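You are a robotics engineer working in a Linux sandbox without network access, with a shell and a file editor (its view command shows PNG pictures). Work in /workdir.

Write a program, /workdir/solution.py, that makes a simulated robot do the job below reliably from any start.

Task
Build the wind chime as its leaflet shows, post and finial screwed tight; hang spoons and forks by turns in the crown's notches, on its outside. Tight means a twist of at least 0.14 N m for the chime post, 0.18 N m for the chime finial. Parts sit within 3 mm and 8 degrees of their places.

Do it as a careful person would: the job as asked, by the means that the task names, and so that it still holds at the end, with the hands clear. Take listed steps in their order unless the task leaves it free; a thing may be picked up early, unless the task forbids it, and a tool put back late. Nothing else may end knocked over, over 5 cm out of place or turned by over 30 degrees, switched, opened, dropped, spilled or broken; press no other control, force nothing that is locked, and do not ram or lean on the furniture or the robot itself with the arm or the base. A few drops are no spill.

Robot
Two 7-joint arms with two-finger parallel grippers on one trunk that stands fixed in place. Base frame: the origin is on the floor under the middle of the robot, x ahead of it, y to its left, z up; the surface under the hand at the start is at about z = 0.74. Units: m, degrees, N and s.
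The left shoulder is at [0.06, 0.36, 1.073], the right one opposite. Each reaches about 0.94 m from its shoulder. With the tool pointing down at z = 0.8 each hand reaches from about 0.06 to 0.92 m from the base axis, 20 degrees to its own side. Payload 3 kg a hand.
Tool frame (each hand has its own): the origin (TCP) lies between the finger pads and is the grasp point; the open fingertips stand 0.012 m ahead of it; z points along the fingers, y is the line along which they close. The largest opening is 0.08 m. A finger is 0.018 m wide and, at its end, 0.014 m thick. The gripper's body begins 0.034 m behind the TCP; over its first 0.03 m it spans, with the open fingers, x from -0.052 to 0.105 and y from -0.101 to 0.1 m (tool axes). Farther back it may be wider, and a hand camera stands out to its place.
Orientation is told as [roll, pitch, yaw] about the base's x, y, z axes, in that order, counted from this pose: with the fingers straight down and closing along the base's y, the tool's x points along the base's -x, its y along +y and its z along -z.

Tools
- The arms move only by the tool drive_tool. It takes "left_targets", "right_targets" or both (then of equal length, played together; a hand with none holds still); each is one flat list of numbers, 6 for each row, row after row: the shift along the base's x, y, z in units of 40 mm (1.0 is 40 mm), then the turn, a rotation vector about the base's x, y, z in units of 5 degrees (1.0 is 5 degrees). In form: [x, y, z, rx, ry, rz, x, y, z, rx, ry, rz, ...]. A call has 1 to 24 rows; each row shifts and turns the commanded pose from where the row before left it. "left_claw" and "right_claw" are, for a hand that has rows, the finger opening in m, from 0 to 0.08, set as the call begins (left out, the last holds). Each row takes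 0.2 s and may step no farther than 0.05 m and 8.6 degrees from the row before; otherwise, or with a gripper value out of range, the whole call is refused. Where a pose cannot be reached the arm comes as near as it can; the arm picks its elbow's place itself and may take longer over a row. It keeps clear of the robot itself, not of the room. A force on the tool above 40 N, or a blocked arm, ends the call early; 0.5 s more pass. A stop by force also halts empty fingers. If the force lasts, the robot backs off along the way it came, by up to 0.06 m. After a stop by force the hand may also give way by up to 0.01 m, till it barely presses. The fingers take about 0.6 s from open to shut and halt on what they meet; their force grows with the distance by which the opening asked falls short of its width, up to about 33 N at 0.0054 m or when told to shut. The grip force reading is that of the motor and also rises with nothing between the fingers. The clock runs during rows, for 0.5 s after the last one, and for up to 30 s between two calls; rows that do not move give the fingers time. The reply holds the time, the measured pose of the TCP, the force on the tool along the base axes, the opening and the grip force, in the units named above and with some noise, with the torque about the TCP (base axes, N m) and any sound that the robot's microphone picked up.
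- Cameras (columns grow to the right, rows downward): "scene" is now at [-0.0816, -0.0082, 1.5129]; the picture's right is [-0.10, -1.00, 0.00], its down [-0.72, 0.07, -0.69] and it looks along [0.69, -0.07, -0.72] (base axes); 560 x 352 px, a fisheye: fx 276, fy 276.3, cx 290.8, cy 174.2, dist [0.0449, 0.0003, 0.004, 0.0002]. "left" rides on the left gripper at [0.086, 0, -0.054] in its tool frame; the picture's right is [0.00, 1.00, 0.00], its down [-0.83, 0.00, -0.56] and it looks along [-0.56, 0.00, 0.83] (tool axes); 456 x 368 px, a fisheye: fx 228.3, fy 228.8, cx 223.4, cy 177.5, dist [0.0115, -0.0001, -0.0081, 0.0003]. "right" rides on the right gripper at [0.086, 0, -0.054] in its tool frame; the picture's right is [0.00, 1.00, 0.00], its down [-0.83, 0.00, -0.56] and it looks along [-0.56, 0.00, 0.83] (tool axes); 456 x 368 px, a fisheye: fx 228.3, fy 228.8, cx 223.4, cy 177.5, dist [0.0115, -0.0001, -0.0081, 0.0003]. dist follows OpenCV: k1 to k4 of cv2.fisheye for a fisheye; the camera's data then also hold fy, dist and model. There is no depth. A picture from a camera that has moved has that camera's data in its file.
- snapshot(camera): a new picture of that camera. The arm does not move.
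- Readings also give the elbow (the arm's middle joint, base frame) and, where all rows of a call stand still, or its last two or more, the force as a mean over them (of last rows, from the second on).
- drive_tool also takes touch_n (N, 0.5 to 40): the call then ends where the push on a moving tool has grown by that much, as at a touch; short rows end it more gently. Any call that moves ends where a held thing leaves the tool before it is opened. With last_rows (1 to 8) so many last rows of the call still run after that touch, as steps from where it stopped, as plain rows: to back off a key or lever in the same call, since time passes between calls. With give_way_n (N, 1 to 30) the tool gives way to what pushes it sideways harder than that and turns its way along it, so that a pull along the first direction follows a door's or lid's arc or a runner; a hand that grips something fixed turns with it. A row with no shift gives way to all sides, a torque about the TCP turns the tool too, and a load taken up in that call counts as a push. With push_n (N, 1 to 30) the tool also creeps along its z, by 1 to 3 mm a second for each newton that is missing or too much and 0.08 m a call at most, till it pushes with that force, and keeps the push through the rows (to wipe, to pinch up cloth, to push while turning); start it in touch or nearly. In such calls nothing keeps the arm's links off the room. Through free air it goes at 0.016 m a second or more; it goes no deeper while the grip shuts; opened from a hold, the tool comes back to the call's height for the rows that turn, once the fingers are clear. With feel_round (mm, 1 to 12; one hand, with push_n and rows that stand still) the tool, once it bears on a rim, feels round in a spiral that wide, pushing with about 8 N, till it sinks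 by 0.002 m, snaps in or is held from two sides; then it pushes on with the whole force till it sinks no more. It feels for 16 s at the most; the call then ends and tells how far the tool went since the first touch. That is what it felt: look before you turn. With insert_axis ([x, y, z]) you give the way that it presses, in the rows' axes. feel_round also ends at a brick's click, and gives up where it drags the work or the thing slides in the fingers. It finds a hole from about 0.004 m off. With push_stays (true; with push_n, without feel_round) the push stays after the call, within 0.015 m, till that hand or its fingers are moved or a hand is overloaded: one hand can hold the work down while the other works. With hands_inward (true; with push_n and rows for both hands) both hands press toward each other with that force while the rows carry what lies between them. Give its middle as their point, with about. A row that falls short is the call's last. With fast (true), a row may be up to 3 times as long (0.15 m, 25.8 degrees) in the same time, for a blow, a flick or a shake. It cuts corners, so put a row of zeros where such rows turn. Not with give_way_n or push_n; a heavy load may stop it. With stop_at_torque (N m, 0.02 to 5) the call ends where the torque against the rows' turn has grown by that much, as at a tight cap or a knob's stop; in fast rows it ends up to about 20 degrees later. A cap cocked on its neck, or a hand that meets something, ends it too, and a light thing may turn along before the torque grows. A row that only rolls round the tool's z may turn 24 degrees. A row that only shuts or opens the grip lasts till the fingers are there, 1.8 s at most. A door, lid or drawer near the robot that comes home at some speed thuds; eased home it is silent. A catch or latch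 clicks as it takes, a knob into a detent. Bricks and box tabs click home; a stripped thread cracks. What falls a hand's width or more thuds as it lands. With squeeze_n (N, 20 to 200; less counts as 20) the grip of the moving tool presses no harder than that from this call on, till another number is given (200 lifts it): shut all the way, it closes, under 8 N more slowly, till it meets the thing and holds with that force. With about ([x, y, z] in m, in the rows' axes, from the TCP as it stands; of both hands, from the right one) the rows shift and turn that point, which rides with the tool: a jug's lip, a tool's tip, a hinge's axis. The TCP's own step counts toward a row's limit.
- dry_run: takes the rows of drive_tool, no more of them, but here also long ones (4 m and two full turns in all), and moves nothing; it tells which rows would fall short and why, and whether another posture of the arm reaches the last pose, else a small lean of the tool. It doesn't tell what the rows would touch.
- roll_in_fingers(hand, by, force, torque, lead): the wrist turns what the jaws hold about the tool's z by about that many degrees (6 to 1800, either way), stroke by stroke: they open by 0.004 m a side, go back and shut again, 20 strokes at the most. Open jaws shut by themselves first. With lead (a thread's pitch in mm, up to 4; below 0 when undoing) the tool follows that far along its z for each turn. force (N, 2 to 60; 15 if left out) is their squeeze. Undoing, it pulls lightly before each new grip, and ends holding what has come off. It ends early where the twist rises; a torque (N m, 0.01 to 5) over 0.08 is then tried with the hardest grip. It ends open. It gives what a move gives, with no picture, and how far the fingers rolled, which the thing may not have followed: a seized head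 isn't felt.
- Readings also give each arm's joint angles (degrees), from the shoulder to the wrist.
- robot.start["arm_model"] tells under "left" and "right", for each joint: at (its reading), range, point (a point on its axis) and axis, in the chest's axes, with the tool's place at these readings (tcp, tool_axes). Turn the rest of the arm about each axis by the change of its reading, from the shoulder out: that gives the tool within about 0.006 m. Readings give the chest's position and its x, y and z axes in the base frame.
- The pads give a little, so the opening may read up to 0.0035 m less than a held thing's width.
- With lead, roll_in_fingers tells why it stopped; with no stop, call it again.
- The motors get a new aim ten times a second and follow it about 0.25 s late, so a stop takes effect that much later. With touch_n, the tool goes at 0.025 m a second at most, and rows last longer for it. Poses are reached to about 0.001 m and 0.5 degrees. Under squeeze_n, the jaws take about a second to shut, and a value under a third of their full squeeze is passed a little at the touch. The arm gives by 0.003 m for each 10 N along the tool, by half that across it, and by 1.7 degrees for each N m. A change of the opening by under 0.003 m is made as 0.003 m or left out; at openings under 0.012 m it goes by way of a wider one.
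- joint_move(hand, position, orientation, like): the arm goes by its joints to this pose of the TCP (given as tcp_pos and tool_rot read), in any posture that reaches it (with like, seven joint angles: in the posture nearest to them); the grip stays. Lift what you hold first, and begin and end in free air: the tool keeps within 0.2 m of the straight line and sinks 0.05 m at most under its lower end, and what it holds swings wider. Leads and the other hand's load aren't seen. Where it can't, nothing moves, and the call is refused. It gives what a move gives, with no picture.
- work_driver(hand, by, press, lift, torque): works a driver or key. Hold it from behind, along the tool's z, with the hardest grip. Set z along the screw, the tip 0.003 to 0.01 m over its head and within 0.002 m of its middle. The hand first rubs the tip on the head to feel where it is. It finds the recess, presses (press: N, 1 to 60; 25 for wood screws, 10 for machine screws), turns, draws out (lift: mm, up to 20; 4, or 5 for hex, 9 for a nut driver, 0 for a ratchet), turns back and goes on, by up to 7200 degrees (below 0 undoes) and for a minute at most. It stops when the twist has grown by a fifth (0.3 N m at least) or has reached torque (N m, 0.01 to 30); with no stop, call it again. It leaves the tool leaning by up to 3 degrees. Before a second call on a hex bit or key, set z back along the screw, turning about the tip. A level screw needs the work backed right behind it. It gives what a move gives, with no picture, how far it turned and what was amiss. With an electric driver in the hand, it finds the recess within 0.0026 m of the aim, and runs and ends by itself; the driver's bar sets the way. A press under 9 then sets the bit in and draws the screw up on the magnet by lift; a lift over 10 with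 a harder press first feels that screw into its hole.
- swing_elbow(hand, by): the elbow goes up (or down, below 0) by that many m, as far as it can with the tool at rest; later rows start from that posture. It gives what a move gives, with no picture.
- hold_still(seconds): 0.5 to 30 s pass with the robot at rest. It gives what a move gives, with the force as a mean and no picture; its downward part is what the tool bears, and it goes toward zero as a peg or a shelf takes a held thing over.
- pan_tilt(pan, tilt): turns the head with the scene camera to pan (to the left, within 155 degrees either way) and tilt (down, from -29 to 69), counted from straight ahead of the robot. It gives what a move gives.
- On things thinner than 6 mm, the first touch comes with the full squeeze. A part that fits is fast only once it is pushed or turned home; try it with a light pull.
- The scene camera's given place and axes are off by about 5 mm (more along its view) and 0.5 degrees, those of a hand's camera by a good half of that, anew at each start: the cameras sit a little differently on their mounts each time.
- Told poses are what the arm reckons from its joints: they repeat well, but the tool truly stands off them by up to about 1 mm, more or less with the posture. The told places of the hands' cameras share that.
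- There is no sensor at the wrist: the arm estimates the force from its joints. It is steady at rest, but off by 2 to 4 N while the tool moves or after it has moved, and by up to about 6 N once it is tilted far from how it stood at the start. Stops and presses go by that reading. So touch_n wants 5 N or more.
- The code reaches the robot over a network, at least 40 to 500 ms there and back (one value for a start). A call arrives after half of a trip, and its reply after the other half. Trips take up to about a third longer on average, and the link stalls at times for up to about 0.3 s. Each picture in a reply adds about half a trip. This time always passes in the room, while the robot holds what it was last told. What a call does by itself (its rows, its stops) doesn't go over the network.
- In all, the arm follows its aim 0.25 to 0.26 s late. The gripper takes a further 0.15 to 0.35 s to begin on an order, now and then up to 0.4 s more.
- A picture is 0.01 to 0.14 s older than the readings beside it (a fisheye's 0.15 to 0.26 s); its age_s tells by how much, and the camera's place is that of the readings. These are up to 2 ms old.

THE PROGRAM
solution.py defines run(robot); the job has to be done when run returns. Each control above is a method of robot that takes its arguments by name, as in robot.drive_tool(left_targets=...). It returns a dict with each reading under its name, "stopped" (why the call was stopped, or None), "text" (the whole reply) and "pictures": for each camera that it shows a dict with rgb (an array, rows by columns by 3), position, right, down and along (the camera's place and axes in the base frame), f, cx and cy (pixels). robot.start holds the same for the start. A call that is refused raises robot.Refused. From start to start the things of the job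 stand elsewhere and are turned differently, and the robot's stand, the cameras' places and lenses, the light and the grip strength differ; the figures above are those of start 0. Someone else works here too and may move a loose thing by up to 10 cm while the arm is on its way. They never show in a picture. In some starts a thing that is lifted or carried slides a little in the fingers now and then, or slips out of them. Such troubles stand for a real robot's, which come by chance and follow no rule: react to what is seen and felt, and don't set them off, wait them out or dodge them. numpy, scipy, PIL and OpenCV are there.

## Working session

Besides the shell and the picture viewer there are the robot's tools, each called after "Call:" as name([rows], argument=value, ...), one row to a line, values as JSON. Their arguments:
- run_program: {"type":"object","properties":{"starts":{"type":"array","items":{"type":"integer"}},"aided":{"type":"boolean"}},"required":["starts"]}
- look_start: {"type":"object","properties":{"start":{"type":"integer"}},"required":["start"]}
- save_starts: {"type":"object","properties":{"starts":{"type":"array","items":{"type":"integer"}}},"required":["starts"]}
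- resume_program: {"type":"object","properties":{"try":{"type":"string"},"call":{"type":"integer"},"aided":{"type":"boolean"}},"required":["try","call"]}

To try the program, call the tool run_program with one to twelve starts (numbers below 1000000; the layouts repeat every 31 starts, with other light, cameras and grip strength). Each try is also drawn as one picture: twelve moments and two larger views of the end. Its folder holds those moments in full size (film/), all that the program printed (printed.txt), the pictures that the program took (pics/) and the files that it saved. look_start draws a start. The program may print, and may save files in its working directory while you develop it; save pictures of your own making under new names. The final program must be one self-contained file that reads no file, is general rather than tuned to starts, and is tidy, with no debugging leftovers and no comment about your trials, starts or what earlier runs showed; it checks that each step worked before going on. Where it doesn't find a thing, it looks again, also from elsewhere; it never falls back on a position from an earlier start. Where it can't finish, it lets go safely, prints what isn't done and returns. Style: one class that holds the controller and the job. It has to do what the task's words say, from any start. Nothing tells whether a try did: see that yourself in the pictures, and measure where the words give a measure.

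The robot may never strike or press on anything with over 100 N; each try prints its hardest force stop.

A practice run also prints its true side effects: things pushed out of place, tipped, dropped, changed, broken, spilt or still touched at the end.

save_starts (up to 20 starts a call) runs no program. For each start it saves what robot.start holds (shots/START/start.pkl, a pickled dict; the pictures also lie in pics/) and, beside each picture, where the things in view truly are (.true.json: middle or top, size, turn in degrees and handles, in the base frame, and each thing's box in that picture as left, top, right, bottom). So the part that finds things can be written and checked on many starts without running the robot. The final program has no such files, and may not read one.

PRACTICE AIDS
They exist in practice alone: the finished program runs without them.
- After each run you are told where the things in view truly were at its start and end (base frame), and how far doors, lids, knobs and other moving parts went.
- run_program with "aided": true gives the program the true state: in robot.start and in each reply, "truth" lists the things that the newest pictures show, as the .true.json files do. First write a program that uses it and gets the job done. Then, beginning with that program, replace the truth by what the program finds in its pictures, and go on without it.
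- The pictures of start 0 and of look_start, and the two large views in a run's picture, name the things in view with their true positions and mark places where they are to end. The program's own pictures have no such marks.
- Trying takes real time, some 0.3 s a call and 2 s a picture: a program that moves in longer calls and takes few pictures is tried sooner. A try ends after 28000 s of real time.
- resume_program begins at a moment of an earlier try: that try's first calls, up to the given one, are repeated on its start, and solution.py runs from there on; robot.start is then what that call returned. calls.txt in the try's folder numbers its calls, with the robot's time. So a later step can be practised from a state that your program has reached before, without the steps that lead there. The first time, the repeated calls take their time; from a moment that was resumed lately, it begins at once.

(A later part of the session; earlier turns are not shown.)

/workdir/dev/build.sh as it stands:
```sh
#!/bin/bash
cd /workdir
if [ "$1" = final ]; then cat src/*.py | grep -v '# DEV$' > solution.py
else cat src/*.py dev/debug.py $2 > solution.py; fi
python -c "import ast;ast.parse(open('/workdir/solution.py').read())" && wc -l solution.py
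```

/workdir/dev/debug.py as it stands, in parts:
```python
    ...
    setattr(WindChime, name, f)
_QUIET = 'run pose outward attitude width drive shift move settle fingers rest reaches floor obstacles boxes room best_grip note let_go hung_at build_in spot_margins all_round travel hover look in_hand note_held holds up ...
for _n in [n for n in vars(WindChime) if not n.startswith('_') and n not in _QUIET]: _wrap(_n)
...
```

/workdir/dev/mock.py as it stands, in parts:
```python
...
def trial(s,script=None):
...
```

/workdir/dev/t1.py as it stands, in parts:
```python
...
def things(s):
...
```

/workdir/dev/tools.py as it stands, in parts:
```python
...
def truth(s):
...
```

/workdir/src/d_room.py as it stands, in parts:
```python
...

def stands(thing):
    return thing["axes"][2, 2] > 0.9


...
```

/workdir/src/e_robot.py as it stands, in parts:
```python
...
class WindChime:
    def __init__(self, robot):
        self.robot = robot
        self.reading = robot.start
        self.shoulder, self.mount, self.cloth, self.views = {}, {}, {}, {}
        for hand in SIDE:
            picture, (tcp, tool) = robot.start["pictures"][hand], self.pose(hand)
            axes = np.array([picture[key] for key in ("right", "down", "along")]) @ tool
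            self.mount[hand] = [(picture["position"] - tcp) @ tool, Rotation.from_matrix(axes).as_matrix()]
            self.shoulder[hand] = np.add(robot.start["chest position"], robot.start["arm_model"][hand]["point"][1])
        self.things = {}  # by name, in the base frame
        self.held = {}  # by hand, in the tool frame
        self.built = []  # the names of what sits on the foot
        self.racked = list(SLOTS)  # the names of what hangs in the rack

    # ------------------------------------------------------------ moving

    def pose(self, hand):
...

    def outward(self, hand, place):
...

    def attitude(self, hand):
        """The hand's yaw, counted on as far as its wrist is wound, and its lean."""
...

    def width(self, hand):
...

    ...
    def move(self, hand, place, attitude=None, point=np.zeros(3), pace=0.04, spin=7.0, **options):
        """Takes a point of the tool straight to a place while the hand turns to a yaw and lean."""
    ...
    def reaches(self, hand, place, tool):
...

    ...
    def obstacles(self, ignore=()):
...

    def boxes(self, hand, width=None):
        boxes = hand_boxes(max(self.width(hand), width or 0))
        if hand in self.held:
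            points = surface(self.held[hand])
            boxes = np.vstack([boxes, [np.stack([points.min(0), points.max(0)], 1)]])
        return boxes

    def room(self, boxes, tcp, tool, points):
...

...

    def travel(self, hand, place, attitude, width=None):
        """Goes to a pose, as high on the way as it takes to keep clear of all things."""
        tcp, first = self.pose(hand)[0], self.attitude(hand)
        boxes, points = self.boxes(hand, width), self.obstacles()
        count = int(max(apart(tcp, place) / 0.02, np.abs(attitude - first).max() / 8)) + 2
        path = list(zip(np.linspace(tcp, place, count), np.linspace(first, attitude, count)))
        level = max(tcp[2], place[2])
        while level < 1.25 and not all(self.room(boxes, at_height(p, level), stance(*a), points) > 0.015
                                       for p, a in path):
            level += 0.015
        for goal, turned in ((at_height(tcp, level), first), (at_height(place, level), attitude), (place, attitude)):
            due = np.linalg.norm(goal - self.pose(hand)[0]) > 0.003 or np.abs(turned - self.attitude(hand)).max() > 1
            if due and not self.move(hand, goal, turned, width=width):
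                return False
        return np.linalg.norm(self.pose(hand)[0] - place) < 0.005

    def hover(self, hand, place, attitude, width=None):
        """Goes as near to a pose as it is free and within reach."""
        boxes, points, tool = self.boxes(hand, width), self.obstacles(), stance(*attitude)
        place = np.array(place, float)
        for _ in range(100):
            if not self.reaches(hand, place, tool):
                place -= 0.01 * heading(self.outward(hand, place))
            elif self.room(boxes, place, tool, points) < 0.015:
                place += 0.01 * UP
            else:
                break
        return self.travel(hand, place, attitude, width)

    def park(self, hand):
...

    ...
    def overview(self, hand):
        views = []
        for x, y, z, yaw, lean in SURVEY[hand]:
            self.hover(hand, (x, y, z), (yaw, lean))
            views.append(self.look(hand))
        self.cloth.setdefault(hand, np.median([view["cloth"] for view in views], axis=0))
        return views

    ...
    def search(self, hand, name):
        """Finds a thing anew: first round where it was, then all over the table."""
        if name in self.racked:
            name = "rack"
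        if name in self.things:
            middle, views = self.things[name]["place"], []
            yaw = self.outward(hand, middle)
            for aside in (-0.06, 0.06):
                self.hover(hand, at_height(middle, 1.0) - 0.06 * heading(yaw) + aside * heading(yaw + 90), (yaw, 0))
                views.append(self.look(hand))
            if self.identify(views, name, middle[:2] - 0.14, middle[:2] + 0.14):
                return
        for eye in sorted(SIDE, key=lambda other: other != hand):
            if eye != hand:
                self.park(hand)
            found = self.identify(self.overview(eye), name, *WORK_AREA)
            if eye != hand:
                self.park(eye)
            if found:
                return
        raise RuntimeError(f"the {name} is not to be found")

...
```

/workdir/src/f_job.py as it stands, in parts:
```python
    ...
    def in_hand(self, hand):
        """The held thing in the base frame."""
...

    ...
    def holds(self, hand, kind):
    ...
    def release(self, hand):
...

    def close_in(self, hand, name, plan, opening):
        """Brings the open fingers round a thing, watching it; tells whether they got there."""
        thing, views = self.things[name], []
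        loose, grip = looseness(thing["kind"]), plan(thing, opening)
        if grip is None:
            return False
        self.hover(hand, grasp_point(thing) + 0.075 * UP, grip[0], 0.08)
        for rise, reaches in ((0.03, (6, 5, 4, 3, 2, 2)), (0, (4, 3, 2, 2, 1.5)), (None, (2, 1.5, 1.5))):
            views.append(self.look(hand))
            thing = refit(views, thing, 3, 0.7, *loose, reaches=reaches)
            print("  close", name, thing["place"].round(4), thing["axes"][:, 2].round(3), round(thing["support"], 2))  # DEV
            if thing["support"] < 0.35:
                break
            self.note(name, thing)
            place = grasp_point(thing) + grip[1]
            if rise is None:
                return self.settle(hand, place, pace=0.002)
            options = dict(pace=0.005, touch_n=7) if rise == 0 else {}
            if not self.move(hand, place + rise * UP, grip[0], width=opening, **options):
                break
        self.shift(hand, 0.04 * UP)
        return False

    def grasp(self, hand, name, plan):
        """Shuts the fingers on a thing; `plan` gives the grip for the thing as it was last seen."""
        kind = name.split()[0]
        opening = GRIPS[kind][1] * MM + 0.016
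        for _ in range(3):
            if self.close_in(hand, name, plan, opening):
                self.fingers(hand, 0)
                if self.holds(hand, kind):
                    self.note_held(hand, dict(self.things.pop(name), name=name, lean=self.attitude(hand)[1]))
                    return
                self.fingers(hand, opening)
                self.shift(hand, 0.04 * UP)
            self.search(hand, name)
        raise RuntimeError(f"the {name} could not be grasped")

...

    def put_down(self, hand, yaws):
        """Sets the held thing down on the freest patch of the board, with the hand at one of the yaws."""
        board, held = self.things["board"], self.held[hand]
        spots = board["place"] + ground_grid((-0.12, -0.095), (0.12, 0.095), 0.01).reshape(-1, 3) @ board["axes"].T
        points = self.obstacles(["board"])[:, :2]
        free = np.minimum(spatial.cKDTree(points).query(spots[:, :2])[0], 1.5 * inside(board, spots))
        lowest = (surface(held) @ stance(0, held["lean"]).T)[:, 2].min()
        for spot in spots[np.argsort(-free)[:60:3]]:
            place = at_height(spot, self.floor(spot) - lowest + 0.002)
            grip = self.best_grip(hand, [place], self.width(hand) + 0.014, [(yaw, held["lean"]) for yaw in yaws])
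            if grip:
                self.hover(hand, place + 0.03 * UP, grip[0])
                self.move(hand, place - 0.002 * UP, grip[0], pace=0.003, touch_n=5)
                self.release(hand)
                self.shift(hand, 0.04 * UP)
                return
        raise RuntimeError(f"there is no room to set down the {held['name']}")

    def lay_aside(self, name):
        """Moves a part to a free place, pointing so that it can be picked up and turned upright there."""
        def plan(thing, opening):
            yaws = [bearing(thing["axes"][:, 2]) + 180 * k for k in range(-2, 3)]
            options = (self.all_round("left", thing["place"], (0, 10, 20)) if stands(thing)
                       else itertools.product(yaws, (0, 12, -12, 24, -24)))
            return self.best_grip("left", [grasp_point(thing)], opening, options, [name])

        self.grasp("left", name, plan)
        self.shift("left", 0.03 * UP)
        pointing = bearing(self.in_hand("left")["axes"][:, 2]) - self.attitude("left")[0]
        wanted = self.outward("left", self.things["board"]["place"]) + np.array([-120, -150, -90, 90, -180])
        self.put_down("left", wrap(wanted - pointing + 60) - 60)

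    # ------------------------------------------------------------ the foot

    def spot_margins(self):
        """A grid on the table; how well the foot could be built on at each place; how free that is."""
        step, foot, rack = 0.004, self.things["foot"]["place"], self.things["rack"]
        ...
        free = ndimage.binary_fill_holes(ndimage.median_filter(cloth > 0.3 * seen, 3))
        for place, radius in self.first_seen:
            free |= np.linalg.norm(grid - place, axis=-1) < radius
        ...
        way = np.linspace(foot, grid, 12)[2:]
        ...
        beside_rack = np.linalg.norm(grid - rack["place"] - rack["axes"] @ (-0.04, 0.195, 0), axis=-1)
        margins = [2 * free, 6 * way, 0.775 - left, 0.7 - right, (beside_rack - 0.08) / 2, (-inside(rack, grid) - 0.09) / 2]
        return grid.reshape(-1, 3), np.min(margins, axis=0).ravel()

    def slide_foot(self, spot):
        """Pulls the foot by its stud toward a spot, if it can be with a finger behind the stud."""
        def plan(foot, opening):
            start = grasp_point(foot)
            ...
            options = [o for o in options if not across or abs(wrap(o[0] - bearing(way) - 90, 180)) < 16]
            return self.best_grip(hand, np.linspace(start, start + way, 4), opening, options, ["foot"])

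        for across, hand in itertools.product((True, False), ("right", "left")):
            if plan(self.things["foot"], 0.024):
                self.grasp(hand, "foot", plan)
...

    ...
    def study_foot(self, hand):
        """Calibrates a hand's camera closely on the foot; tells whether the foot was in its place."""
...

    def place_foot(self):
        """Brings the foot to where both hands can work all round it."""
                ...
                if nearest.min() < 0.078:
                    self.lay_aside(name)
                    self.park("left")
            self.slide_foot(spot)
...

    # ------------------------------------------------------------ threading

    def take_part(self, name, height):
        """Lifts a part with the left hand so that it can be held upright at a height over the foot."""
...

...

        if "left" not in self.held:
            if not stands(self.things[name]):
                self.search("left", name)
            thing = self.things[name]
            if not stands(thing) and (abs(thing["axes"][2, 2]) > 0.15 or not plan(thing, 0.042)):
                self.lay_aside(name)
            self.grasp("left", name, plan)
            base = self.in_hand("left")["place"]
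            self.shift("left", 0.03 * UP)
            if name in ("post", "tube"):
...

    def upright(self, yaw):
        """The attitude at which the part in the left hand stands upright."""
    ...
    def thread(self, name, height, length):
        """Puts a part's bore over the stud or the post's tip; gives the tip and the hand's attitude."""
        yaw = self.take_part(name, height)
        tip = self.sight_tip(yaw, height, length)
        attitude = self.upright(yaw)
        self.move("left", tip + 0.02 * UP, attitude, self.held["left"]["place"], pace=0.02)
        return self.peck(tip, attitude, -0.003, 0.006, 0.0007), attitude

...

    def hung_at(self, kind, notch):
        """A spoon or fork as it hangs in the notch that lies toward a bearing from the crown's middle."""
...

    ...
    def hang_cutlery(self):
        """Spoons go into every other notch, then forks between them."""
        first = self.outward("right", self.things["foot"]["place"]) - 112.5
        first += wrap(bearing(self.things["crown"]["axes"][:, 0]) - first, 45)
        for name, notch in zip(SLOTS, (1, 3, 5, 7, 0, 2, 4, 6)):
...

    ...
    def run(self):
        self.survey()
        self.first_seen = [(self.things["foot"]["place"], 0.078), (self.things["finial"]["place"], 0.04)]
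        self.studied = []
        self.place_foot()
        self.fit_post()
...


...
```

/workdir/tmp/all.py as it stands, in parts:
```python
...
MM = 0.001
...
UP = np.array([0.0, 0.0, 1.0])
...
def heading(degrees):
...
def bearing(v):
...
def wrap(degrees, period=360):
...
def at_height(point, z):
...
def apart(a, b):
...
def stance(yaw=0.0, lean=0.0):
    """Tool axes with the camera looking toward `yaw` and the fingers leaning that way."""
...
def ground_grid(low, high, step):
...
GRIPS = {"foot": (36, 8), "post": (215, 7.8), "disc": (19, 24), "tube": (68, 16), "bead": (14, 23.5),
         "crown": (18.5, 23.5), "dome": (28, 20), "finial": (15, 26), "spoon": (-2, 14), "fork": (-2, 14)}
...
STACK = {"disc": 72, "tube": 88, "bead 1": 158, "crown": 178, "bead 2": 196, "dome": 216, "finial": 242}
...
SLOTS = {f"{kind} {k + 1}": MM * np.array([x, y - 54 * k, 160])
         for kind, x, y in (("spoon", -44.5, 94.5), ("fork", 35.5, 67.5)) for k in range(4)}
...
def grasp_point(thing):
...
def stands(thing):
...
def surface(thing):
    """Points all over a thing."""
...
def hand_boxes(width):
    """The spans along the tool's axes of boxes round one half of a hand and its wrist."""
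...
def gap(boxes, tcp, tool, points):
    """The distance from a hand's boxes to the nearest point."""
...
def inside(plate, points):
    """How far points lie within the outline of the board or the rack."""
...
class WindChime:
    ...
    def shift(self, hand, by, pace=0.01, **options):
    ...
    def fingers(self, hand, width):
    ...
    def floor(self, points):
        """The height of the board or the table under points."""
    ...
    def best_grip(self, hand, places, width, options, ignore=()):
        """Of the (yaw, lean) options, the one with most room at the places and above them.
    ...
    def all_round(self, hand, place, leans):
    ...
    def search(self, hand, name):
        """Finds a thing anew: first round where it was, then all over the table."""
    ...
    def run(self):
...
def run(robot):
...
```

```bash
cd /workdir && python - <<'E'
import re
p='src/e_robot.py'; s=open(p).read()
s=s.replace('''    def boxes(self, hand, width=None):
        boxes = hand_boxes(max(self.width(hand), width or 0))
''','''    def boxes(self, hand, width):
        boxes = hand_boxes(width)
''')
s=s.replace('''        boxes, points = self.boxes(hand, width), self.obstacles()
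        count''','''        boxes, points = self.boxes(hand, max(self.width(hand), width or 0)), self.obstacles()
        count''')
s=s.replace('''boxes, points, tool = self.boxes(hand, width), self.obstacles(), stance(*attitude)''','''boxes, points, tool = self.boxes(hand, width or self.width(hand)), self.obstacles(), stance(*attitude)''')
open(p,'w').write(s)
E
cd dev && time python mock.py 2>&1 | cut -c1-200 | grep -v '^ \|^$' | head -80
```

```text
0 t594 n218 cpu1  FAIL 1235, in run
RuntimeError: the finial could not be grasped
1 t1064 n379 cpu2  
2 t1074 n379 cpu2 [('reach', 'right', [0.77, -0.03, 1.05]), ('reach', 'right', [0.7, 0.09, 1.12])] 
3 t1068 n379 cpu2 [('wrist', 'right', 136), ('wrist', 'right', 136), ('wrist', 'right', 137)] 
4 t1074 n379 cpu2 [('reach', 'right', [0.71, 0.06, 1.12]), ('reach', 'right', [0.74, 0.0, 0.97]), ('reach', 'right', [0.73, -0.0, 1.05])] 
5 t1088 n391 cpu2 [('reach', 'right', [0.68, 0.1, 1.12])] 
6 t624 n232 cpu2  FAIL  (script or WindChime.run)(c)
RuntimeError: the finial could not be grasped
7 t625 n233 cpu2  FAIL  (script or WindChime.run)(c)
RuntimeError: the finial could not be grasped
8 t598 n219 cpu2  FAIL 1235, in run
RuntimeError: the finial could not be grasped
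9 t1077 n381 cpu2 [('reach', 'right', [0.7, 0.07, 1.15]), ('reach', 'right', [0.74, -0.0, 1.1])] 
10 t1094 n392 cpu2 [('wrist', 'right', 135)] 
11 t1059 n379 cpu2 [('reach', 'right', [0.77, -0.05, 1.1]), ('reach', 'right', [0.73, 0.02, 1.12]), ('wrist', 'right', 135)] 
12 t603 n220 cpu2  FAIL 1235, in run
RuntimeError: the finial could not be grasped
13 t653 n242 cpu2  FAIL  (script or WindChime.run)(c)
RuntimeError: the finial could not be grasped
14 t624 n230 cpu2  FAIL  (script or WindChime.run)(c)
RuntimeError: the finial could not be grasped
15 t625 n232 cpu2  FAIL  (script or WindChime.run)(c)
RuntimeError: the finial could not be grasped
16 t596 n219 cpu1  FAIL 1235, in run
RuntimeError: the finial could not be grasped
17 t1074 n380 cpu2  
18 t1103 n394 cpu2 [('reach', 'right', [0.65, 0.14, 1.1])] 
19 t1081 n383 cpu2 [('reach', 'left', [0.82, 0.27, 1.09]), ('reach', 'right', [0.71, 0.05, 1.12]), ('reach', 'right', [0.73, -0.01, 1.05])] 
20 t1094 n389 cpu3 [('reach', 'right', [0.7, 0.07, 1.16])] 
21 t1103 n396 cpu2  
22 t629 n232 cpu1  FAIL  (script or WindChime.run)(c)
RuntimeError: the finial could not be grasped
23 t619 n230 cpu2  FAIL  (script or WindChime.run)(c)
RuntimeError: the finial could not be grasped
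24 t601 n219 cpu1 [('reach', 'left', [0.83, 0.26, 1.09])] FAIL 1235, in run
RuntimeError: the finial could not be grasped
25 t1067 n381 cpu2  
26 t1088 n390 cpu2 [('reach', 'right', [0.83, -0.12, 1.05]), ('wrist', 'right', 139), ('wrist', 'right', 139)] 
27 t1079 n382 cpu2 [('reach', 'right', [0.7, 0.06, 1.15])] 
28 t594 n218 cpu2  FAIL 1235, in run
RuntimeError: the finial could not be grasped
29 t595 n218 cpu3 [('reach', 'right', [0.83, -0.16, 1.05])] FAIL 1235, in run
RuntimeError: the finial could not be grasped
30 t630 n232 cpu3  FAIL  (script or WindChime.run)(c)
RuntimeError: the finial could not be grasped
real	0m57.709s
user	0m57.525s
sys	0m0.166s
```

```bash
cd /workdir && python - <<'E'
p='src/e_robot.py'; s=open(p).read()
a=s.index('    def travel('); b=s.index('    def hover(')
s=s[:a]+'''    def route(self, hand, place, attitude, width):
        """Three waypoints on a level at which the way to a pose is free and, if it can be, within reach."""
        tcp, first = self.pose(hand)[0], self.attitude(hand)
        boxes, points = self.boxes(hand, max(self.width(hand), width or 0)), self.obstacles()
        count = int(max(apart(tcp, place) / 0.04, np.abs(attitude - first).max() / 16)) + 2
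        across = heading(bearing(place - tcp) + 90)
        for aside, strict in ((0, 1), (0.08, 1), (-0.08, 1), (0.16, 1), (-0.16, 1), (0.24, 1), (-0.24, 1), (0, 0)):
            for level in max(tcp[2], place[2]) + np.arange(0, 0.45, 0.015):
                ways = [np.r_[at_height(p, level), a] for p, a in (
                    (tcp, first), ((tcp + place) / 2 + aside * across, (first + attitude) / 2), (place, attitude))]
                path = [(p[:3], stance(*p[3:])) for a, b in zip(ways, ways[1:]) for p in np.linspace(a, b, count)]
                if strict and not all(self.reaches(hand, *pose) for pose in path):
                    break
                if all(self.room(boxes, *pose, points) > 0.015 for pose in path):
                    return ways if aside else ways[::2]
        raise RuntimeError(f"the {hand} hand finds no free way")

    def travel(self, hand, place, attitude, width=None):
        """Goes to a pose over and round all things; tells whether it got there."""
        for way in self.route(hand, place, attitude, width) + [np.r_[place, attitude]]:
            due = np.abs(way - np.r_[self.pose(hand)[0], self.attitude(hand)]) > [0.002, 0.002, 0.002, 1, 1]
            if due.any() and not self.move(hand, way[:3], way[3:], width=width):
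                return False
        return np.linalg.norm(self.pose(hand)[0] - place) < 0.005

'''+s[b:]
s=s.replace('''        self.racked = list(SLOTS)  # the names of what hangs in the rack
''','''        self.racked = list(SLOTS)  # the names of what hangs in the rack
        self.vacated = []  # places and radii where the first pictures show things that may be moved
        self.studied = []  # the hands whose cameras are closely calibrated
''')
s=s.replace('''            self.park(hand)
''','''            self.park(hand)
''')
s=s.rstrip('\n')+'''
        self.vacated = [(self.things["foot"]["place"], 0.078), (self.things["finial"]["place"], 0.04)]
'''
open(p,'w').write(s)

p='src/f_job.py'; s=open(p).read()
s=s.replace('self.first_seen:','self.vacated:')
s=s.replace('''        self.first_seen = [(self.things["foot"]["place"], 0.078), (self.things["finial"]["place"], 0.04)]
        self.studied = []
''','')
s=s.replace('''    def put_down(self, hand, yaws):
        """Sets the held thing down on the freest patch of the board, with the hand at one of the yaws."""''','''    def put_down(self, hand, yaws, chime):
        """Sets the held thing on the freest patch of the board, off the chime's place, at one of the yaws."""''')
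s=s.replace('''        free = np.minimum(spatial.cKDTree(points).query(spots[:, :2])[0], 1.5 * inside(board, spots))
''','''        free = np.min([spatial.cKDTree(points).query(spots[:, :2])[0], 1.5 * inside(board, spots),
                       np.linalg.norm(spots - chime, axis=1) / 2 - 0.06], axis=0)
''')
s=s.replace('def lay_aside(self, name):','def lay_aside(self, name, chime):')
s=s.replace('''wrap(wanted - pointing + 60) - 60)''','''wrap(wanted - pointing + 60) - 60, chime)''')
s=s.replace('''                self.lay_aside(name)
            self.grasp''','''                self.lay_aside(name, self.things["foot"]["place"])
            self.grasp''')
a=s.index('    def place_foot('); b=s.index('    # ------------------------------------------------------------ threading')
s=s[:a]+'''    def clear_way(self, spot):
        """Lays aside what is in the foot's way to a spot, and the finial if it would lie under the chime."""
        way = np.linspace(self.things["foot"]["place"], spot, 12)[:, :2]
        for name in STACK:
            points = surface(self.things[name])[:, None, :2]
            crowded = name == "finial" and apart(self.things[name]["place"], spot) < 0.15
            if crowded or np.linalg.norm(points - way, axis=-1).min() < 0.074:
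                self.lay_aside(name, spot)
                self.park("left")

    def place_foot(self):
        """Brings the foot to where both hands can work all round it."""
        for _ in range(10):
            foot = self.things["foot"]["place"]
            spots, merit = self.spot_margins()
            spot = spots[merit.argmax()]
            print("spot", spot, merit.max().round(3), apart(spot, self.shoulder["right"]))  # DEV
            if merit[np.linalg.norm(spots - foot, axis=1).argmin()] < min(merit.max() - 0.012, 0.01):
                self.clear_way(spot)
                self.slide_foot(spot)
                continue
            self.studied += [hand for hand in ("right", "left") if hand not in self.studied and self.study_foot(hand)]
            if len(self.studied) == 2 and apart(foot, self.things["foot"]["place"]) < 0.01:
                return self.clear_way(self.things["foot"]["place"])
        raise RuntimeError("the foot does not stay where it can be built on")

'''+s[b:]
open(p,'w').write(s)
E
sed -i "s/_QUIET = 'run /_QUIET = 'run route /" dev/debug.py
cd dev && time python mock.py -kspot 2>&1 | sed 's/spot \[[^]]*\] [-0-9.]* [0-9.]* spot/spot/g' | cut -c1-220 | grep -v '^ \|^$' | head -80
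```

```text
0 t1102 n395 cpu2 spot [ 0.608 -0.08   0.74 ] 0.031 0.6154783586772165  
1 t1101 n395 cpu2 spot [ 0.608 -0.032  0.74 ] 0.03 0.6386442280331048  
2 t1108 n394 cpu2 spot [0.644 0.    0.74 ] 0.012 0.6860437303845873 [('reach', 'right', [0.77, -0.03, 1.05]), ('reach', 'right', [0.7, 0.09, 1.12])] 
3 t1100 n392 cpu2 spot [ 0.604 -0.14   0.74 ] 0.023 0.5868014996572521 [('wrist', 'right', 136), ('wrist', 'right', 136), ('wrist', 'right', 137)] 
4 t1075 n381 cpu2 spot [ 0.652 -0.036  0.74 ] 0.025 0.6748712840238502 [('reach', 'right', [0.71, 0.06, 1.12]), ('reach', 'right', [0.74, 0.0, 0.97]), ('reach', 'right', [0.73, -0.0, 1.05])] 
5 t1086 n390 cpu2 spot [ 0.644 -0.004  0.74 ] 0.012 0.6839011697606608 [('reach', 'right', [0.68, 0.1, 1.12])] 
6 t1091 n393 cpu2 spot [ 0.656 -0.08   0.74 ] 0.032 0.6583567801731826 [('wrist', 'right', 136), ('wrist', 'right', 136), ('wrist', 'right', 137)] 
7 t1104 n396 cpu2 spot [ 0.604 -0.028  0.74 ] 0.02 0.6373068334797614  
8 t1143 n410 cpu2 spot [0.608 0.016 0.74 ] 0.034 0.6646725584827468 [('reach', 'right', [0.67, 0.11, 1.1])] 
9 t1143 n408 cpu2 spot [ 0.644 -0.028  0.74 ] 0.028 0.6717243556697943 [('reach', 'right', [0.7, 0.07, 1.15])] 
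10 t495 n171 cpu1 spot [ 0.648 -0.124  0.74 ] 0.013 0.633555688160086  FAIL ~~~~~~~~~~~~~~~~~~~~~~^^^
RuntimeError: the crown could not be grasped
11 t1088 n392 cpu2 spot [ 0.672 -0.076  0.74 ] 0.022 0.6744195133594522 [('reach', 'right', [0.77, -0.05, 1.1]), ('reach', 'right', [0.73, 0.02, 1.12]), ('wrist', 'right', 135)] 
12 t1106 n398 cpu2 spot [0.6   0.052 0.74 ] 0.02 0.6791435857018753 [('reach', 'right', [0.65, 0.14, 1.12])] 
13 t1125 n405 cpu2 spot [0.6   0.064 0.74 ] 0.014 0.6864896284722737 spot [0.6   0.064 0.74 ] 0.014 0.6864896284722737 [('reach', 'right', [0.63, 0.13, 1.16])] 
14 t1096 n394 cpu3 spot [ 0.648 -0.016  0.74 ] 0.019 0.6813204899311339 [('reach', 'right', [0.7, 0.07, 1.12]), ('reach', 'right', [0.8, -0.23, 1.15])] 
15 t1119 n399 cpu2 spot [0.628 0.012 0.74 ] 0.02 0.6789756991233193 [('reach', 'right', [0.68, 0.1, 1.16]), ('reach', 'right', [0.73, 0.04, 1.1])] 
16 t1104 n397 cpu2 spot [ 0.608 -0.032  0.74 ] 0.029 0.6387469060590434  
17 t1110 n397 cpu2 spot [ 0.612 -0.084  0.74 ] 0.038 0.6173336537076205  
18 t1142 n411 cpu2 spot [0.6   0.056 0.74 ] 0.018 0.6815775891268729 spot [0.6   0.056 0.74 ] 0.018 0.6815775891268729 [('reach', 'right', [0.65, 0.14, 1.1])] 
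19 t1113 n398 cpu2 spot [ 0.652 -0.044  0.74 ] 0.028 0.6712353089640029 [('reach', 'left', [0.82, 0.26, 1.09]), ('reach', 'right', [0.71, 0.05, 1.12]), ('reach', 'right', [0.73, -0.01, 1.05])] 
20 t1128 n405 cpu3 spot [ 0.656 -0.02   0.74 ] 0.012 0.6860734727418051 spot [ 0.656 -0.02   0.74 ] 0.012 0.6860734727418051 [('reach', 'right', [0.7, 0.07, 1.16])] 
21 t629 n233 cpu1 spot [0.6   0.016 0.74 ] 0.013 0.6581483267470946  FAIL (script or WindChime.run)(c)
RuntimeError: the finial could not be grasped
22 t634 n233 cpu1 spot [ 0.612 -0.052  0.74 ] 0.04 0.6319392692339987  FAIL (script or WindChime.run)(c)
RuntimeError: the finial could not be grasped
23 t1096 n395 cpu2 spot [ 0.616 -0.132  0.74 ] 0.031 0.6010251325859846 [('wrist', 'right', 135), ('wrist', 'right', 135), ('wrist', 'right', 136)] 
24 t73 n32 cpu0 spot [ 0.652 -0.04   0.74 ] 0.025 0.6729992644869682  FAIL dir/dev/mock.py", line 62, in trial
RuntimeError: the finial could not be grasped
25 t1109 n398 cpu2 spot [ 0.608 -0.032  0.74 ] 0.031 0.63866109948861  
26 t1095 n392 cpu2 spot [ 0.624 -0.084  0.74 ] 0.037 0.6280446003270789 [('reach', 'right', [0.83, -0.12, 1.05]), ('wrist', 'right', 138), ('wrist', 'right', 138)] 
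27 t1140 n408 cpu2 spot [ 0.64  -0.032  0.74 ] 0.031 0.6664575155251836 [('reach', 'right', [0.7, 0.06, 1.15])] 
28 t73 n32 cpu0 spot [ 0.608 -0.036  0.74 ] 0.033 0.6367530290465844  FAIL dir/dev/mock.py", line 62, in trial
RuntimeError: the finial could not be grasped
29 t73 n32 cpu0 spot [ 0.608 -0.132  0.74 ] 0.036 0.5937232015004974  FAIL dir/dev/mock.py", line 62, in trial
RuntimeError: the finial could not be grasped
30 t1115 n398 cpu2 spot [ 0.64  -0.032  0.74 ] 0.033 0.6663212438456396 [('reach', 'right', [0.7, 0.06, 1.15])] 
real	0m58.528s
user	0m58.492s
sys	0m0.144s
```

```bash
cd /workdir && python - <<'E'
p='src/e_robot.py'; s=open(p).read()
a=s.index('    def route('); b=s.index('    def travel(')
s=s[:a]+'''    def route(self, hand, place, attitude, width):
        """Waypoints on a level at which the way to a pose is free and, if it can be, within reach."""
        tcp = self.pose(hand)[0]
        first, last = np.r_[tcp, self.attitude(hand)], np.r_[place, attitude]
        boxes, points = self.boxes(hand, max(self.width(hand), width or 0)), self.obstacles()
        across = np.r_[heading(bearing(place - tcp) + 90), 0, 0]
        detours = [[first + share * (last - first) + side * aside * across]
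                   for aside in (0.08, 0.16, 0.24) for share in (0.5, 0.9, 0.1) for side in (1, -1)]
        for via, strict in [(via, True) for via in [[]] + detours] + [([], False)]:
            ways = np.array([first, *via, last])
            path = np.vstack([np.linspace(a, b, int(np.abs((b - a) / (0.02, 0.02, 9, 8, 8)).max()) + 2)
                              for a, b in zip(ways, ways[1:])])
            for level in max(tcp[2], place[2]) + np.arange(0, 0.45, 0.015):
                poses = [(at_height(way, level), stance(*way[3:])) for way in path]
                if strict and not all(self.reaches(hand, *pose) for pose in poses):
                    break
                if all(self.room(boxes, *pose, points) > 0.015 for pose in poses):
                    ways[:, 2] = level
                    return list(ways)
        raise RuntimeError(f"the {hand} hand finds no free way")

'''+s[b:]
open(p,'w').write(s)
E
cd dev && time python mock.py 2 4 5 8 9 12 13 14 19 20 26 2>&1 | cut -c1-220 | grep -v '^ \|^$' | head -80
```

```text
2 t1108 n394 cpu2 [('reach', 'right', [0.77, -0.03, 1.05]), ('reach', 'right', [0.7, 0.09, 1.12])] 
4 t1075 n381 cpu3 [('reach', 'right', [0.71, 0.06, 1.12]), ('reach', 'right', [0.74, 0.0, 0.97]), ('reach', 'right', [0.73, -0.0, 1.05])] 
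5 t1086 n390 cpu2 [('reach', 'right', [0.68, 0.1, 1.12])] 
8 t1143 n410 cpu2 [('reach', 'right', [0.67, 0.11, 1.1])] 
9 t1143 n408 cpu3 [('reach', 'right', [0.7, 0.07, 1.15])] 
12 t1106 n398 cpu3 [('reach', 'right', [0.65, 0.14, 1.12])] 
13 t1126 n405 cpu2 [('reach', 'right', [0.63, 0.13, 1.16])] 
14 t1098 n395 cpu4 [('reach', 'right', [0.7, 0.07, 1.12])] 
19 t1111 n397 cpu2 [('reach', 'left', [0.82, 0.26, 1.09]), ('reach', 'right', [0.71, 0.05, 1.12]), ('reach', 'right', [0.73, -0.01, 1.05])] 
20 t1128 n405 cpu3 [('reach', 'right', [0.7, 0.07, 1.16])] 
26 t1095 n392 cpu2 [('reach', 'right', [0.83, -0.12, 1.05]), ('wrist', 'right', 138), ('wrist', 'right', 138)] 
real	0m30.434s
user	0m29.289s
sys	0m0.183s
```

```bash
cd /workdir && python - <<'E'
p='src/e_robot.py'; s=open(p).read()
a=s.index('    def route('); b=s.index('    def travel(')
s=s[:a]+'''    def route(self, hand, place, attitude, width):
        """Waypoints (place and attitude) that lead to a pose over or round all things."""
        tcp = self.pose(hand)[0]
        first, last = np.r_[tcp, self.attitude(hand)], np.r_[place, attitude]
        boxes, points = self.boxes(hand, max(self.width(hand), width or 0)), self.obstacles()
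        across = np.r_[heading(bearing(place - tcp) + 90), 0, 0]
        detours = [[first + share * (last - first) + side * aside * across]
                   for aside in (0, 0.08, 0.16, 0.24) for share in (0.5, 0.85, 0.15) for side in (1, -1)]
        for margin, via in itertools.product((0.015, 0.004), [[]] + detours):
            ways = np.array([first, *via, last])
            if via and not self.reaches(hand, ways[1, :3], stance(*ways[1, 3:])):
                continue
            for level in min(tcp[2], place[2]) + np.arange(0, 0.45, 0.015):
                for way in ways:
                    if self.reaches(hand, at_height(way, max(level, tcp[2], place[2])), stance(*way[3:])):
                        way[2] = max(level, tcp[2], place[2])
                    elif way[2] < level and self.reaches(hand, at_height(way, level), stance(*way[3:])):
                        way[2] = level
                path = (way for a, b in zip(ways, ways[1:])
                        for way in np.linspace(a, b, int(np.abs((b - a) / (0.02, 0.02, 0.02, 8, 8)).max()) + 2))
                if all(self.room(boxes, way[:3], stance(*way[3:]), points) > margin for way in path):
                    return list(ways)
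        raise RuntimeError(f"the {hand} hand finds no free way")

'''+s[b:]
open(p,'w').write(s)
E
cd dev && time python mock.py 2 4 5 8 9 12 13 14 19 20 26 2>&1 | cut -c1-220 | grep -v '^ \|^$' | head -80
```

```text
2 t907 n310 cpu10  FAIL ", line 1249, in attempt
RuntimeError: the right hand finds no free way
4 t1071 n379 cpu8 [('reach', 'right', [0.74, 0.0, 0.97])] 
5 t1087 n392 cpu6  
8 t1145 n411 cpu7  
9 t1144 n409 cpu6  
12 t911 n313 cpu10  FAIL ", line 1249, in attempt
RuntimeError: the right hand finds no free way
13 t1126 n405 cpu3  
14 t1097 n395 cpu10  
19 t1111 n397 cpu7  
20 t1127 n405 cpu9  
26 t1091 n390 cpu2 [('wrist', 'right', 138), ('wrist', 'right', 138), ('wrist', 'right', 139)] 
real	1m19.923s
user	1m18.869s
sys	0m0.120s
```

```bash
cd /workdir && python - <<'E'
p='src/e_robot.py'; s=open(p).read()
a=s.index('    def route('); b=s.index('    def travel(')
s=s[:a]+'''    def ceiling(self, hand, way):
        """How high the hand gets over a waypoint (place and attitude); 0 if it is out of reach."""
        return next((z for z in np.arange(1.35, 0.75, -0.01)
                     if self.reaches(hand, at_height(way, z), stance(*way[3:]))), 0)

    def route(self, hand, place, attitude, width):
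        """Waypoints that lead from above the hand to above a pose, over or round all things."""
        tcp = self.pose(hand)[0]
        first, last = np.r_[tcp, self.attitude(hand)], np.r_[place, attitude]
        boxes, points = self.boxes(hand, max(self.width(hand), width or 0)), self.obstacles()
        across = np.r_[heading(bearing(place - tcp) + 90), 0, 0]
        detours = [[first + share * (last - first) + aside * across]
                   for aside in (0, 0.1, -0.1, 0.2, -0.2) for share in (0.5, 0.85, 0.15)]
        for margin, via in itertools.product((0.015, 0.004), [[]] + detours):
            ways = np.array([first, *via, last])
            lowest, highest = ways[:, 2].copy(), np.array([self.ceiling(hand, way) for way in ways])
            if not highest[1:-1].all():
                continue
            for level in np.arange(lowest.max(), max(highest.max(), lowest.max()) + 0.01, 0.015):
                ways[:, 2] = np.maximum(np.minimum(level, highest), lowest)
                path = (way for a, b in zip(ways, ways[1:])
                        for way in np.linspace(a, b, int(np.abs((b - a) / (0.02, 0.02, 0.02, 8, 8)).max()) + 2))
                if all(self.room(boxes, way[:3], stance(*way[3:]), points) > margin for way in path):
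                    return list(ways)
        raise RuntimeError(f"the {hand} hand finds no free way")

'''+s[b:]
open(p,'w').write(s)
p='src/f_job.py'; s=open(p).read()
s=s.replace('0.7 - right,','0.69 - right,')
s=s.replace('''        yaw = self.take_part(name, height)
        tip =''','''        yaw = self.take_part(name, height)
        if name == "crown":
            notch = bearing(stance(*self.upright(yaw)) @ self.held["left"]["axes"][:, 0])
            yaw += wrap(self.first_notch() - notch, 45)
        tip =''')
s=s.replace('''    def hung_at(self''','''    def first_notch(self):
        """The right hand's yaw from which on its wrist can serve eight notches."""
        return self.outward("right", self.things["foot"]["place"]) - 112.5

    def hung_at(self''')
s=s.replace('''        first = self.outward("right", self.things["foot"]["place"]) - 112.5
''','''        first = self.first_notch()
''')
s=s.replace('''        views = []
        for out, rise, aside in ((0.035, 0.045, 0.025), (0.022, 0.022, 0)):''','''        views, inward = [], np.sign(wrap(yaw - self.outward(hand, self.things["foot"]["place"])))
        for out, rise, aside in ((0.028, 0.025, 0.03 * inward), (0.021, 0.021, 0)):''')
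open(p,'w').write(s)
E
sed -i "s/_QUIET = 'run /_QUIET = 'run ceiling first_notch /" dev/debug.py
cd dev && time python mock.py 2>&1 | cut -c1-220 | grep -v '^ \|^$' | head -80
```

```text
0 t1100 n395 cpu2  
1 t1100 n396 cpu2  
2 t1104 n395 cpu5  
3 t1108 n395 cpu2  
4 t1070 n380 cpu2  
5 t1091 n391 cpu5  
6 t1094 n394 cpu2  
7 t1103 n397 cpu2  
8 t1142 n410 cpu2  
9 t1142 n411 cpu3  
10 t494 n171 cpu1  FAIL ~~~~~~~~~~~~~~~~~~~~~~^^^
RuntimeError: the crown could not be grasped
11 t1092 n392 cpu3  
12 t1107 n398 cpu3  
13 t1124 n406 cpu5  
14 t1094 n393 cpu3  
15 t1117 n399 cpu3  
16 t1101 n396 cpu3  
17 t1105 n397 cpu2  
18 t1137 n409 cpu2  
19 t1100 n393 cpu2  
20 t1123 n404 cpu5  
21 t637 n234 cpu2  FAIL (script or WindChime.run)(c)
RuntimeError: the finial could not be grasped
22 t635 n234 cpu1  FAIL (script or WindChime.run)(c)
RuntimeError: the finial could not be grasped
23 t1099 n395 cpu2  
24 t73 n32 cpu0  FAIL dir/dev/mock.py", line 62, in trial
RuntimeError: the finial could not be grasped
25 t1106 n397 cpu2  
26 t1101 n392 cpu2  
27 t1139 n410 cpu2  
28 t73 n32 cpu0  FAIL dir/dev/mock.py", line 62, in trial
RuntimeError: the finial could not be grasped
29 t73 n32 cpu0  FAIL dir/dev/mock.py", line 62, in trial
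RuntimeError: the finial could not be grasped
30 t1114 n399 cpu3  
real	1m15.952s
user	1m11.611s
sys	0m0.290s
```

```bash
cd /workdir/dev && cat > t13.py <<'E'
from mock import *
import mock
for s in map(int,sys.argv[1:]):
    err=[]
    def script(c):
        try: c.run()
        except RuntimeError as e: err.append(str(e))
    with contextlib.redirect_stdout(io.StringIO()): m=trial(s,script)
    c=m.c; print(s,err)
    name=err[0].split(' could')[0][4:]; hand='left'
    th=c.things[name]; gp=grasp_point(th); print(name,gp,th['axes'][:,2],'foot',c.things['foot']['place'],'inside',inside(c.things['board'],gp))
    boxes=c.boxes(hand,GRIPS[th['kind']][1]*MM+0.016)
    for lean in (0,12,24,28):
      for yaw in ([bearing(th['axes'][:,2]),bearing(th['axes'][:,2])-180] if not stands(th) else [c.outward(hand,gp)]):
        tool=stance(yaw,lean)
        print(round(yaw),lean,c.reaches(hand,gp,tool),c.reaches(hand,gp+0.08*UP,tool),[(n,round(gap(boxes,gp,tool,surface(t)),4)) for n,t in c.things.items() if n!=name and gap(boxes,gp,tool,surface(t))<0.008])
E
python t13.py 10 21 22 24 28 29
```

```text
10 ['the crown could not be grasped']
crown [0.85   0.04   0.7665] [0. 0. 1.] foot [ 0.648 -0.124  0.74 ] inside 0.07500000000000004
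-22 0 False False []
-22 12 False False []
-22 24 False True [('finial', 0.0008)]
-22 28 True True [('finial', 0.0)]
21 ['the finial could not be grasped']
finial [0.8105 0.2365 0.7608] [0.1754 0.9845 0.    ] foot [0.6   0.016 0.74 ] inside 0.06995943891155537
80 0 True True []
-100 0 True True []
80 12 True True []
-100 12 True True []
80 24 True True []
-100 24 True True [('peg of the post', 0.0012)]
80 28 True True []
-100 28 True True [('peg of the post', 0.0)]
22 ['the finial could not be grasped']
finial [0.8172 0.1708 0.7609] [0.2723 0.9622 0.    ] foot [ 0.612 -0.052  0.74 ] inside 0.059944462907742205
74 0 True True []
-106 0 True True []
74 12 True True []
-106 12 False True []
74 24 False True []
-106 24 False True [('peg of the post', 0.0043)]
74 28 False True []
-106 28 False True [('peg of the post', 0.0)]
24 ['the finial could not be grasped']
finial [0.652 0.09  0.761] [ 1. -0.  0.] foot [ 0.788 -0.085  0.74 ] inside 0.026999999999999885
0 0 True True [('board', 0.001), ('bead 2', 0.0)]
-180 0 True True [('board', 0.001), ('bead 2', 0.0)]
0 12 True True [('board', 0.0003), ('bead 2', 0.0)]
-180 12 True True [('board', 0.0004), ('bead 2', 0.0)]
0 24 True True [('board', 0.0004), ('bead 2', 0.0)]
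-180 24 True True [('board', 0.0), ('crown', 0.0074), ('bead 2', 0.0)]
0 28 True True [('board', 0.0001), ('bead 2', 0.0)]
-180 28 True True [('board', 0.0), ('crown', 0.0001), ('bead 2', 0.0)]
28 ['the finial could not be grasped']
finial [0.601 0.101 0.761] [-1.  0.  0.] foot [ 0.739 -0.074  0.74 ] inside 0.02000423816030919
180 0 True True [('bead 2', 0.0)]
0 0 True True [('bead 2', 0.0)]
180 12 True True [('board', 0.0073), ('bead 2', 0.0)]
0 12 True True [('bead 2', 0.0)]
180 24 True True [('board', 0.0067), ('bead 2', 0.0), ('dome', 0.001)]
0 24 True True [('board', 0.0069), ('bead 2', 0.0)]
180 28 True True [('board', 0.0063), ('crown', 0.0021), ('bead 2', 0.0), ('dome', 0.0)]
0 28 True True [('board', 0.0065), ('bead 2', 0.0)]
29 ['the finial could not be grasped']
finial [ 0.5986 -0.0114  0.761 ] [-0.7071 -0.7071  0.    ] foot [ 0.831 -0.165  0.74 ] inside 0.02358578643762685
-135 0 True True [('board', 0.001), ('bead 2', 0.0)]
-315 0 True True [('board', 0.001), ('bead 2', 0.0)]
-135 12 True True [('board', 0.0007), ('bead 2', 0.0)]
-315 12 True True [('board', 0.0), ('bead 2', 0.0)]
-135 24 True True [('board', 0.0007), ('bead 2', 0.0), ('dome', 0.0061)]
-315 24 True True [('board', 0.0), ('bead 2', 0.0)]
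-135 28 True True [('board', 0.0007), ('bead 2', 0.0), ('dome', 0.0031)]
-315 28 True True [('board', 0.0001), ('bead 2', 0.0)]
```

```bash
cd /workdir/dev && python - <<'E'
import tools as T
for s in range(31):
    tr=T.truth(s)
    print(s,[(t['name'].split()[-1],t['foot_top_z']) for t in tr if any(k in t['name'] for k in('crown','disc','dome','bead','finial','tube','post')) and abs(t['foot_top_z'][0]-0.748)>0.0015])
print([t for t in T.truth(10) if 'crown' in t['name']])
E
```

```text
0 [('bead', [0.74, 0.76]), ('bead', [0.74, 0.76])]
1 [('bead', [0.74, 0.76]), ('bead', [0.74, 0.76])]
2 [('bead', [0.74, 0.76])]
3 [('disc', [0.74, 0.756]), ('bead', [0.74, 0.76])]
4 [('disc', [0.739, 0.77]), ('bead', [0.74, 0.76])]
5 []
6 [('bead', [0.74, 0.76])]
7 [('bead', [0.74, 0.76])]
8 [('bead', [0.74, 0.76]), ('bead', [0.74, 0.76])]
9 [('bead', [0.74, 0.76])]
10 [('bead', [0.74, 0.76])]
11 [('disc', [0.74, 0.77])]
12 [('disc', [0.74, 0.766]), ('bead', [0.74, 0.76]), ('bead', [0.74, 0.76])]
13 [('disc', [0.738, 0.769]), ('bead', [0.74, 0.76])]
14 []
15 []
16 [('bead', [0.74, 0.76]), ('bead', [0.74, 0.76])]
17 [('bead', [0.74, 0.76])]
18 [('disc', [0.74, 0.756]), ('bead', [0.74, 0.76])]
19 [('bead', [0.74, 0.76]), ('bead', [0.74, 0.76])]
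20 [('disc', [0.738, 0.772]), ('bead', [0.74, 0.76]), ('dome', [0.74, 0.766])]
21 []
22 [('disc', [0.74, 0.756]), ('bead', [0.74, 0.76])]
23 [('disc', [0.74, 0.756]), ('bead', [0.74, 0.76])]
24 [('bead', [0.74, 0.76]), ('dome', [0.74, 0.766])]
25 [('disc', [0.738, 0.767]), ('bead', [0.74, 0.76])]
26 [('disc', [0.738, 0.77]), ('bead', [0.74, 0.76]), ('bead', [0.74, 0.76])]
27 [('bead', [0.74, 0.76]), ('bead', [0.74, 0.76])]
28 []
29 [('bead', [0.74, 0.76])]
30 [('bead', [0.74, 0.76])]
[{'name': 'copper crown', 'centre': [0.85, 0.04, 0.757], 'size': [0.143, 0.143, 0.018], 'yaw': -90.0, 'tilt': 0, 'foot_top_z': [0.748, 0.766], 'box': [349, 192, 398, 235]}]
```

```bash
cd /workdir && python - <<'E'
p='src/f_job.py'; s=open(p).read()
a=s.index('    def put_down('); b=s.index('    # ------------------------------------------------------------ the foot')
s=s[:a]+'''    def put_down(self, chime):
        """Sets the part in the left hand on a free patch of the board, fit to be taken up for the chime."""
        board, held = self.things["board"], self.held["left"]
        spots = board["place"] + ground_grid((-0.12, -0.095), (0.12, 0.095), 0.01).reshape(-1, 3) @ board["axes"].T
        points = self.obstacles(["board"])[:, :2]
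        free = np.min([spatial.cKDTree(points).query(spots[:, :2])[0], 1.5 * inside(board, spots),
                       np.linalg.norm(spots - chime, axis=1) / 2 - 0.06], axis=0)
        lowest = (surface(held) @ stance(0, held["lean"]).T)[:, 2].min()
        for spot in spots[np.argsort(-free)[:120:3]]:
            place, options = at_height(spot, self.floor(spot) - lowest + 0.002), []
            for attitude in self.all_round("left", place, [held["lean"]])[::2]:
                tool = stance(*attitude)
                laid = dict(held, place=place + tool @ held["place"], axes=tool @ held["axes"])
                options += [attitude] * bool(stands(laid) or self.part_grip(laid, [0], [*STACK, "post"]))
            grip = self.best_grip("left", [place], self.width("left") + 0.014, options)
            if grip:
                self.hover("left", place + 0.03 * UP, grip[0])
                self.move("left", place - 0.002 * UP, grip[0], pace=0.003, touch_n=5)
                self.release("left")
                self.shift("left", 0.04 * UP)
                return
        raise RuntimeError(f"there is no room to set down the {held['name']}")

    def part_grip(self, thing, leans, ignore):
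        """A grip of the left hand in which a standing or lying part can be held upright."""
        options = (self.all_round("left", thing["place"], leans) if stands(thing)
                   else [(bearing(thing["axes"][:, 2]) + 360 * k, -46) for k in (-1, 0, 1)])
        return self.best_grip("left", [grasp_point(thing)], opening_for(thing), options, ignore)

    def lay_aside(self, name, chime):
        """Moves a part to a better place."""
        def plan(thing):
            yaws = [bearing(thing["axes"][:, 2]) + 180 * k for k in range(-2, 3)]
            options = (self.all_round("left", thing["place"], (0, 10, 20)) if stands(thing)
                       else itertools.product(yaws, (0, 12, -12, 24, -24)))
            return self.best_grip("left", [grasp_point(thing)], opening_for(thing), options, [name])

        self.grasp("left", name, plan)
        self.shift("left", 0.03 * UP)
        self.put_down(chime)

'''+s[b:]
s=s.replace('def close_in(self, hand, name, plan, opening):','def close_in(self, hand, name, plan):')
s=s.replace('plan(thing, opening)\n        if grip is None','plan(thing)\n        if grip is None')
s=s.replace('grip[0], width=opening, **options)','grip[0], width=opening_for(thing), **options)')
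s=s.replace('''        kind = name.split()[0]
        opening = GRIPS[kind][1] * MM + 0.016
        for _ in range(3):
            if self.close_in(hand, name, plan, opening):
                self.fingers(hand, 0)
                if self.holds(hand, kind):''','''        for _ in range(3):
            if self.close_in(hand, name, plan):
                self.fingers(hand, 0)
                if self.holds(hand, self.things[name]["kind"]):''')
s=s.replace('''                self.fingers(hand, opening)
                self.shift(hand, 0.04 * UP)
            self.search''','''                self.fingers(hand, opening_for(self.things[name]))
                self.shift(hand, 0.04 * UP)
            self.search''')
s=s.replace('def plan(foot, opening):','def plan(foot):').replace('start + way, 4), opening, options','start + way, 4), opening_for(foot), options').replace('plan(self.things["foot"], 0.024)','plan(self.things["foot"])')
s=s.replace('''        def plan(thing, opening):
            options = [(bearing(thing["axes"][:, 0]), lean) for lean in (0, 6, 12, 18, 24)]
            return self.best_grip("right", [grasp_point(thing)], opening, options, [name])''','''        def plan(thing):
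            options = [(bearing(thing["axes"][:, 0]), lean) for lean in (0, 4, 8, 12, 18, 24)]
            return self.best_grip("right", [grasp_point(thing)], opening_for(thing), options, [name])''')
a=s.index('''        def plan(thing, opening):
            options = (self.all_round("left", thing["place"], leans)'''); b=s.index('''            base = self.in_hand("left")["place"]
            self.shift("left", 0.03 * UP)''')
s=s[:a]+'''        if "left" not in self.held:
            if not stands(self.things[name]):
                self.search("left", name)
            self.make_room(name, leans)
            self.grasp("left", name, lambda thing: self.part_grip(thing, leans, [name]))
'''+s[b:]
s=s.replace('''    def take_part(self''','''    def make_room(self, name, leans):
        """If a part cannot be gripped as it lies, moves it or what is in the hand's way."""
        thing, chime = self.things[name], self.things["foot"]["place"]
        if not stands(thing) and (abs(thing["axes"][2, 2]) > 0.15 or not self.part_grip(thing, leans, [name])):
            self.lay_aside(name, chime)
        elif not self.part_grip(thing, leans, [name]):
            for other in reversed(STACK):
                if other not in self.built and self.part_grip(thing, leans, [name, other]):
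                    return self.lay_aside(other, chime)

    def take_part(self''')
open(p,'w').write(s)
p='src/d_room.py'; s=open(p).read()
s=s.replace('''def stands(thing)''','''def opening_for(thing):
    return GRIPS[thing["kind"]][1] * MM + 0.016


def stands(thing)''')
open(p,'w').write(s)
E
sed -i "s/_QUIET = 'run /_QUIET = 'run part_grip /" dev/debug.py
cd dev && time python mock.py 0 3 5 7 10 21 22 2>&1 | cut -c1-220 | grep -v '^ \|^$' | head -80; cd ..; dev/build.sh dev
```

```text
0 t73 n32 cpu1  FAIL mock.py", line 62, in trial
RuntimeError: there is no room to set down the finial
3 t1108 n395 cpu3  
5 t1092 n391 cpu5  
7 t73 n32 cpu1  FAIL mock.py", line 62, in trial
RuntimeError: there is no room to set down the finial
10 t495 n171 cpu2  FAIL                   ~~~~~~~~~~~^^^^^^^^^^^^^^^^^^^^^^^^^^^^^^^^^^^^^^^^^^^^
RuntimeError: there is no room to set down the finial
21 t602 n220 cpu3  FAIL ead("finial", POST_TOP, 0.012)
RuntimeError: there is no room to set down the finial
22 t601 n220 cpu3  FAIL ead("finial", POST_TOP, 0.012)
RuntimeError: there is no room to set down the finial
1344 solution.py
real	0m18.272s
user	0m18.107s
sys	0m0.100s
```

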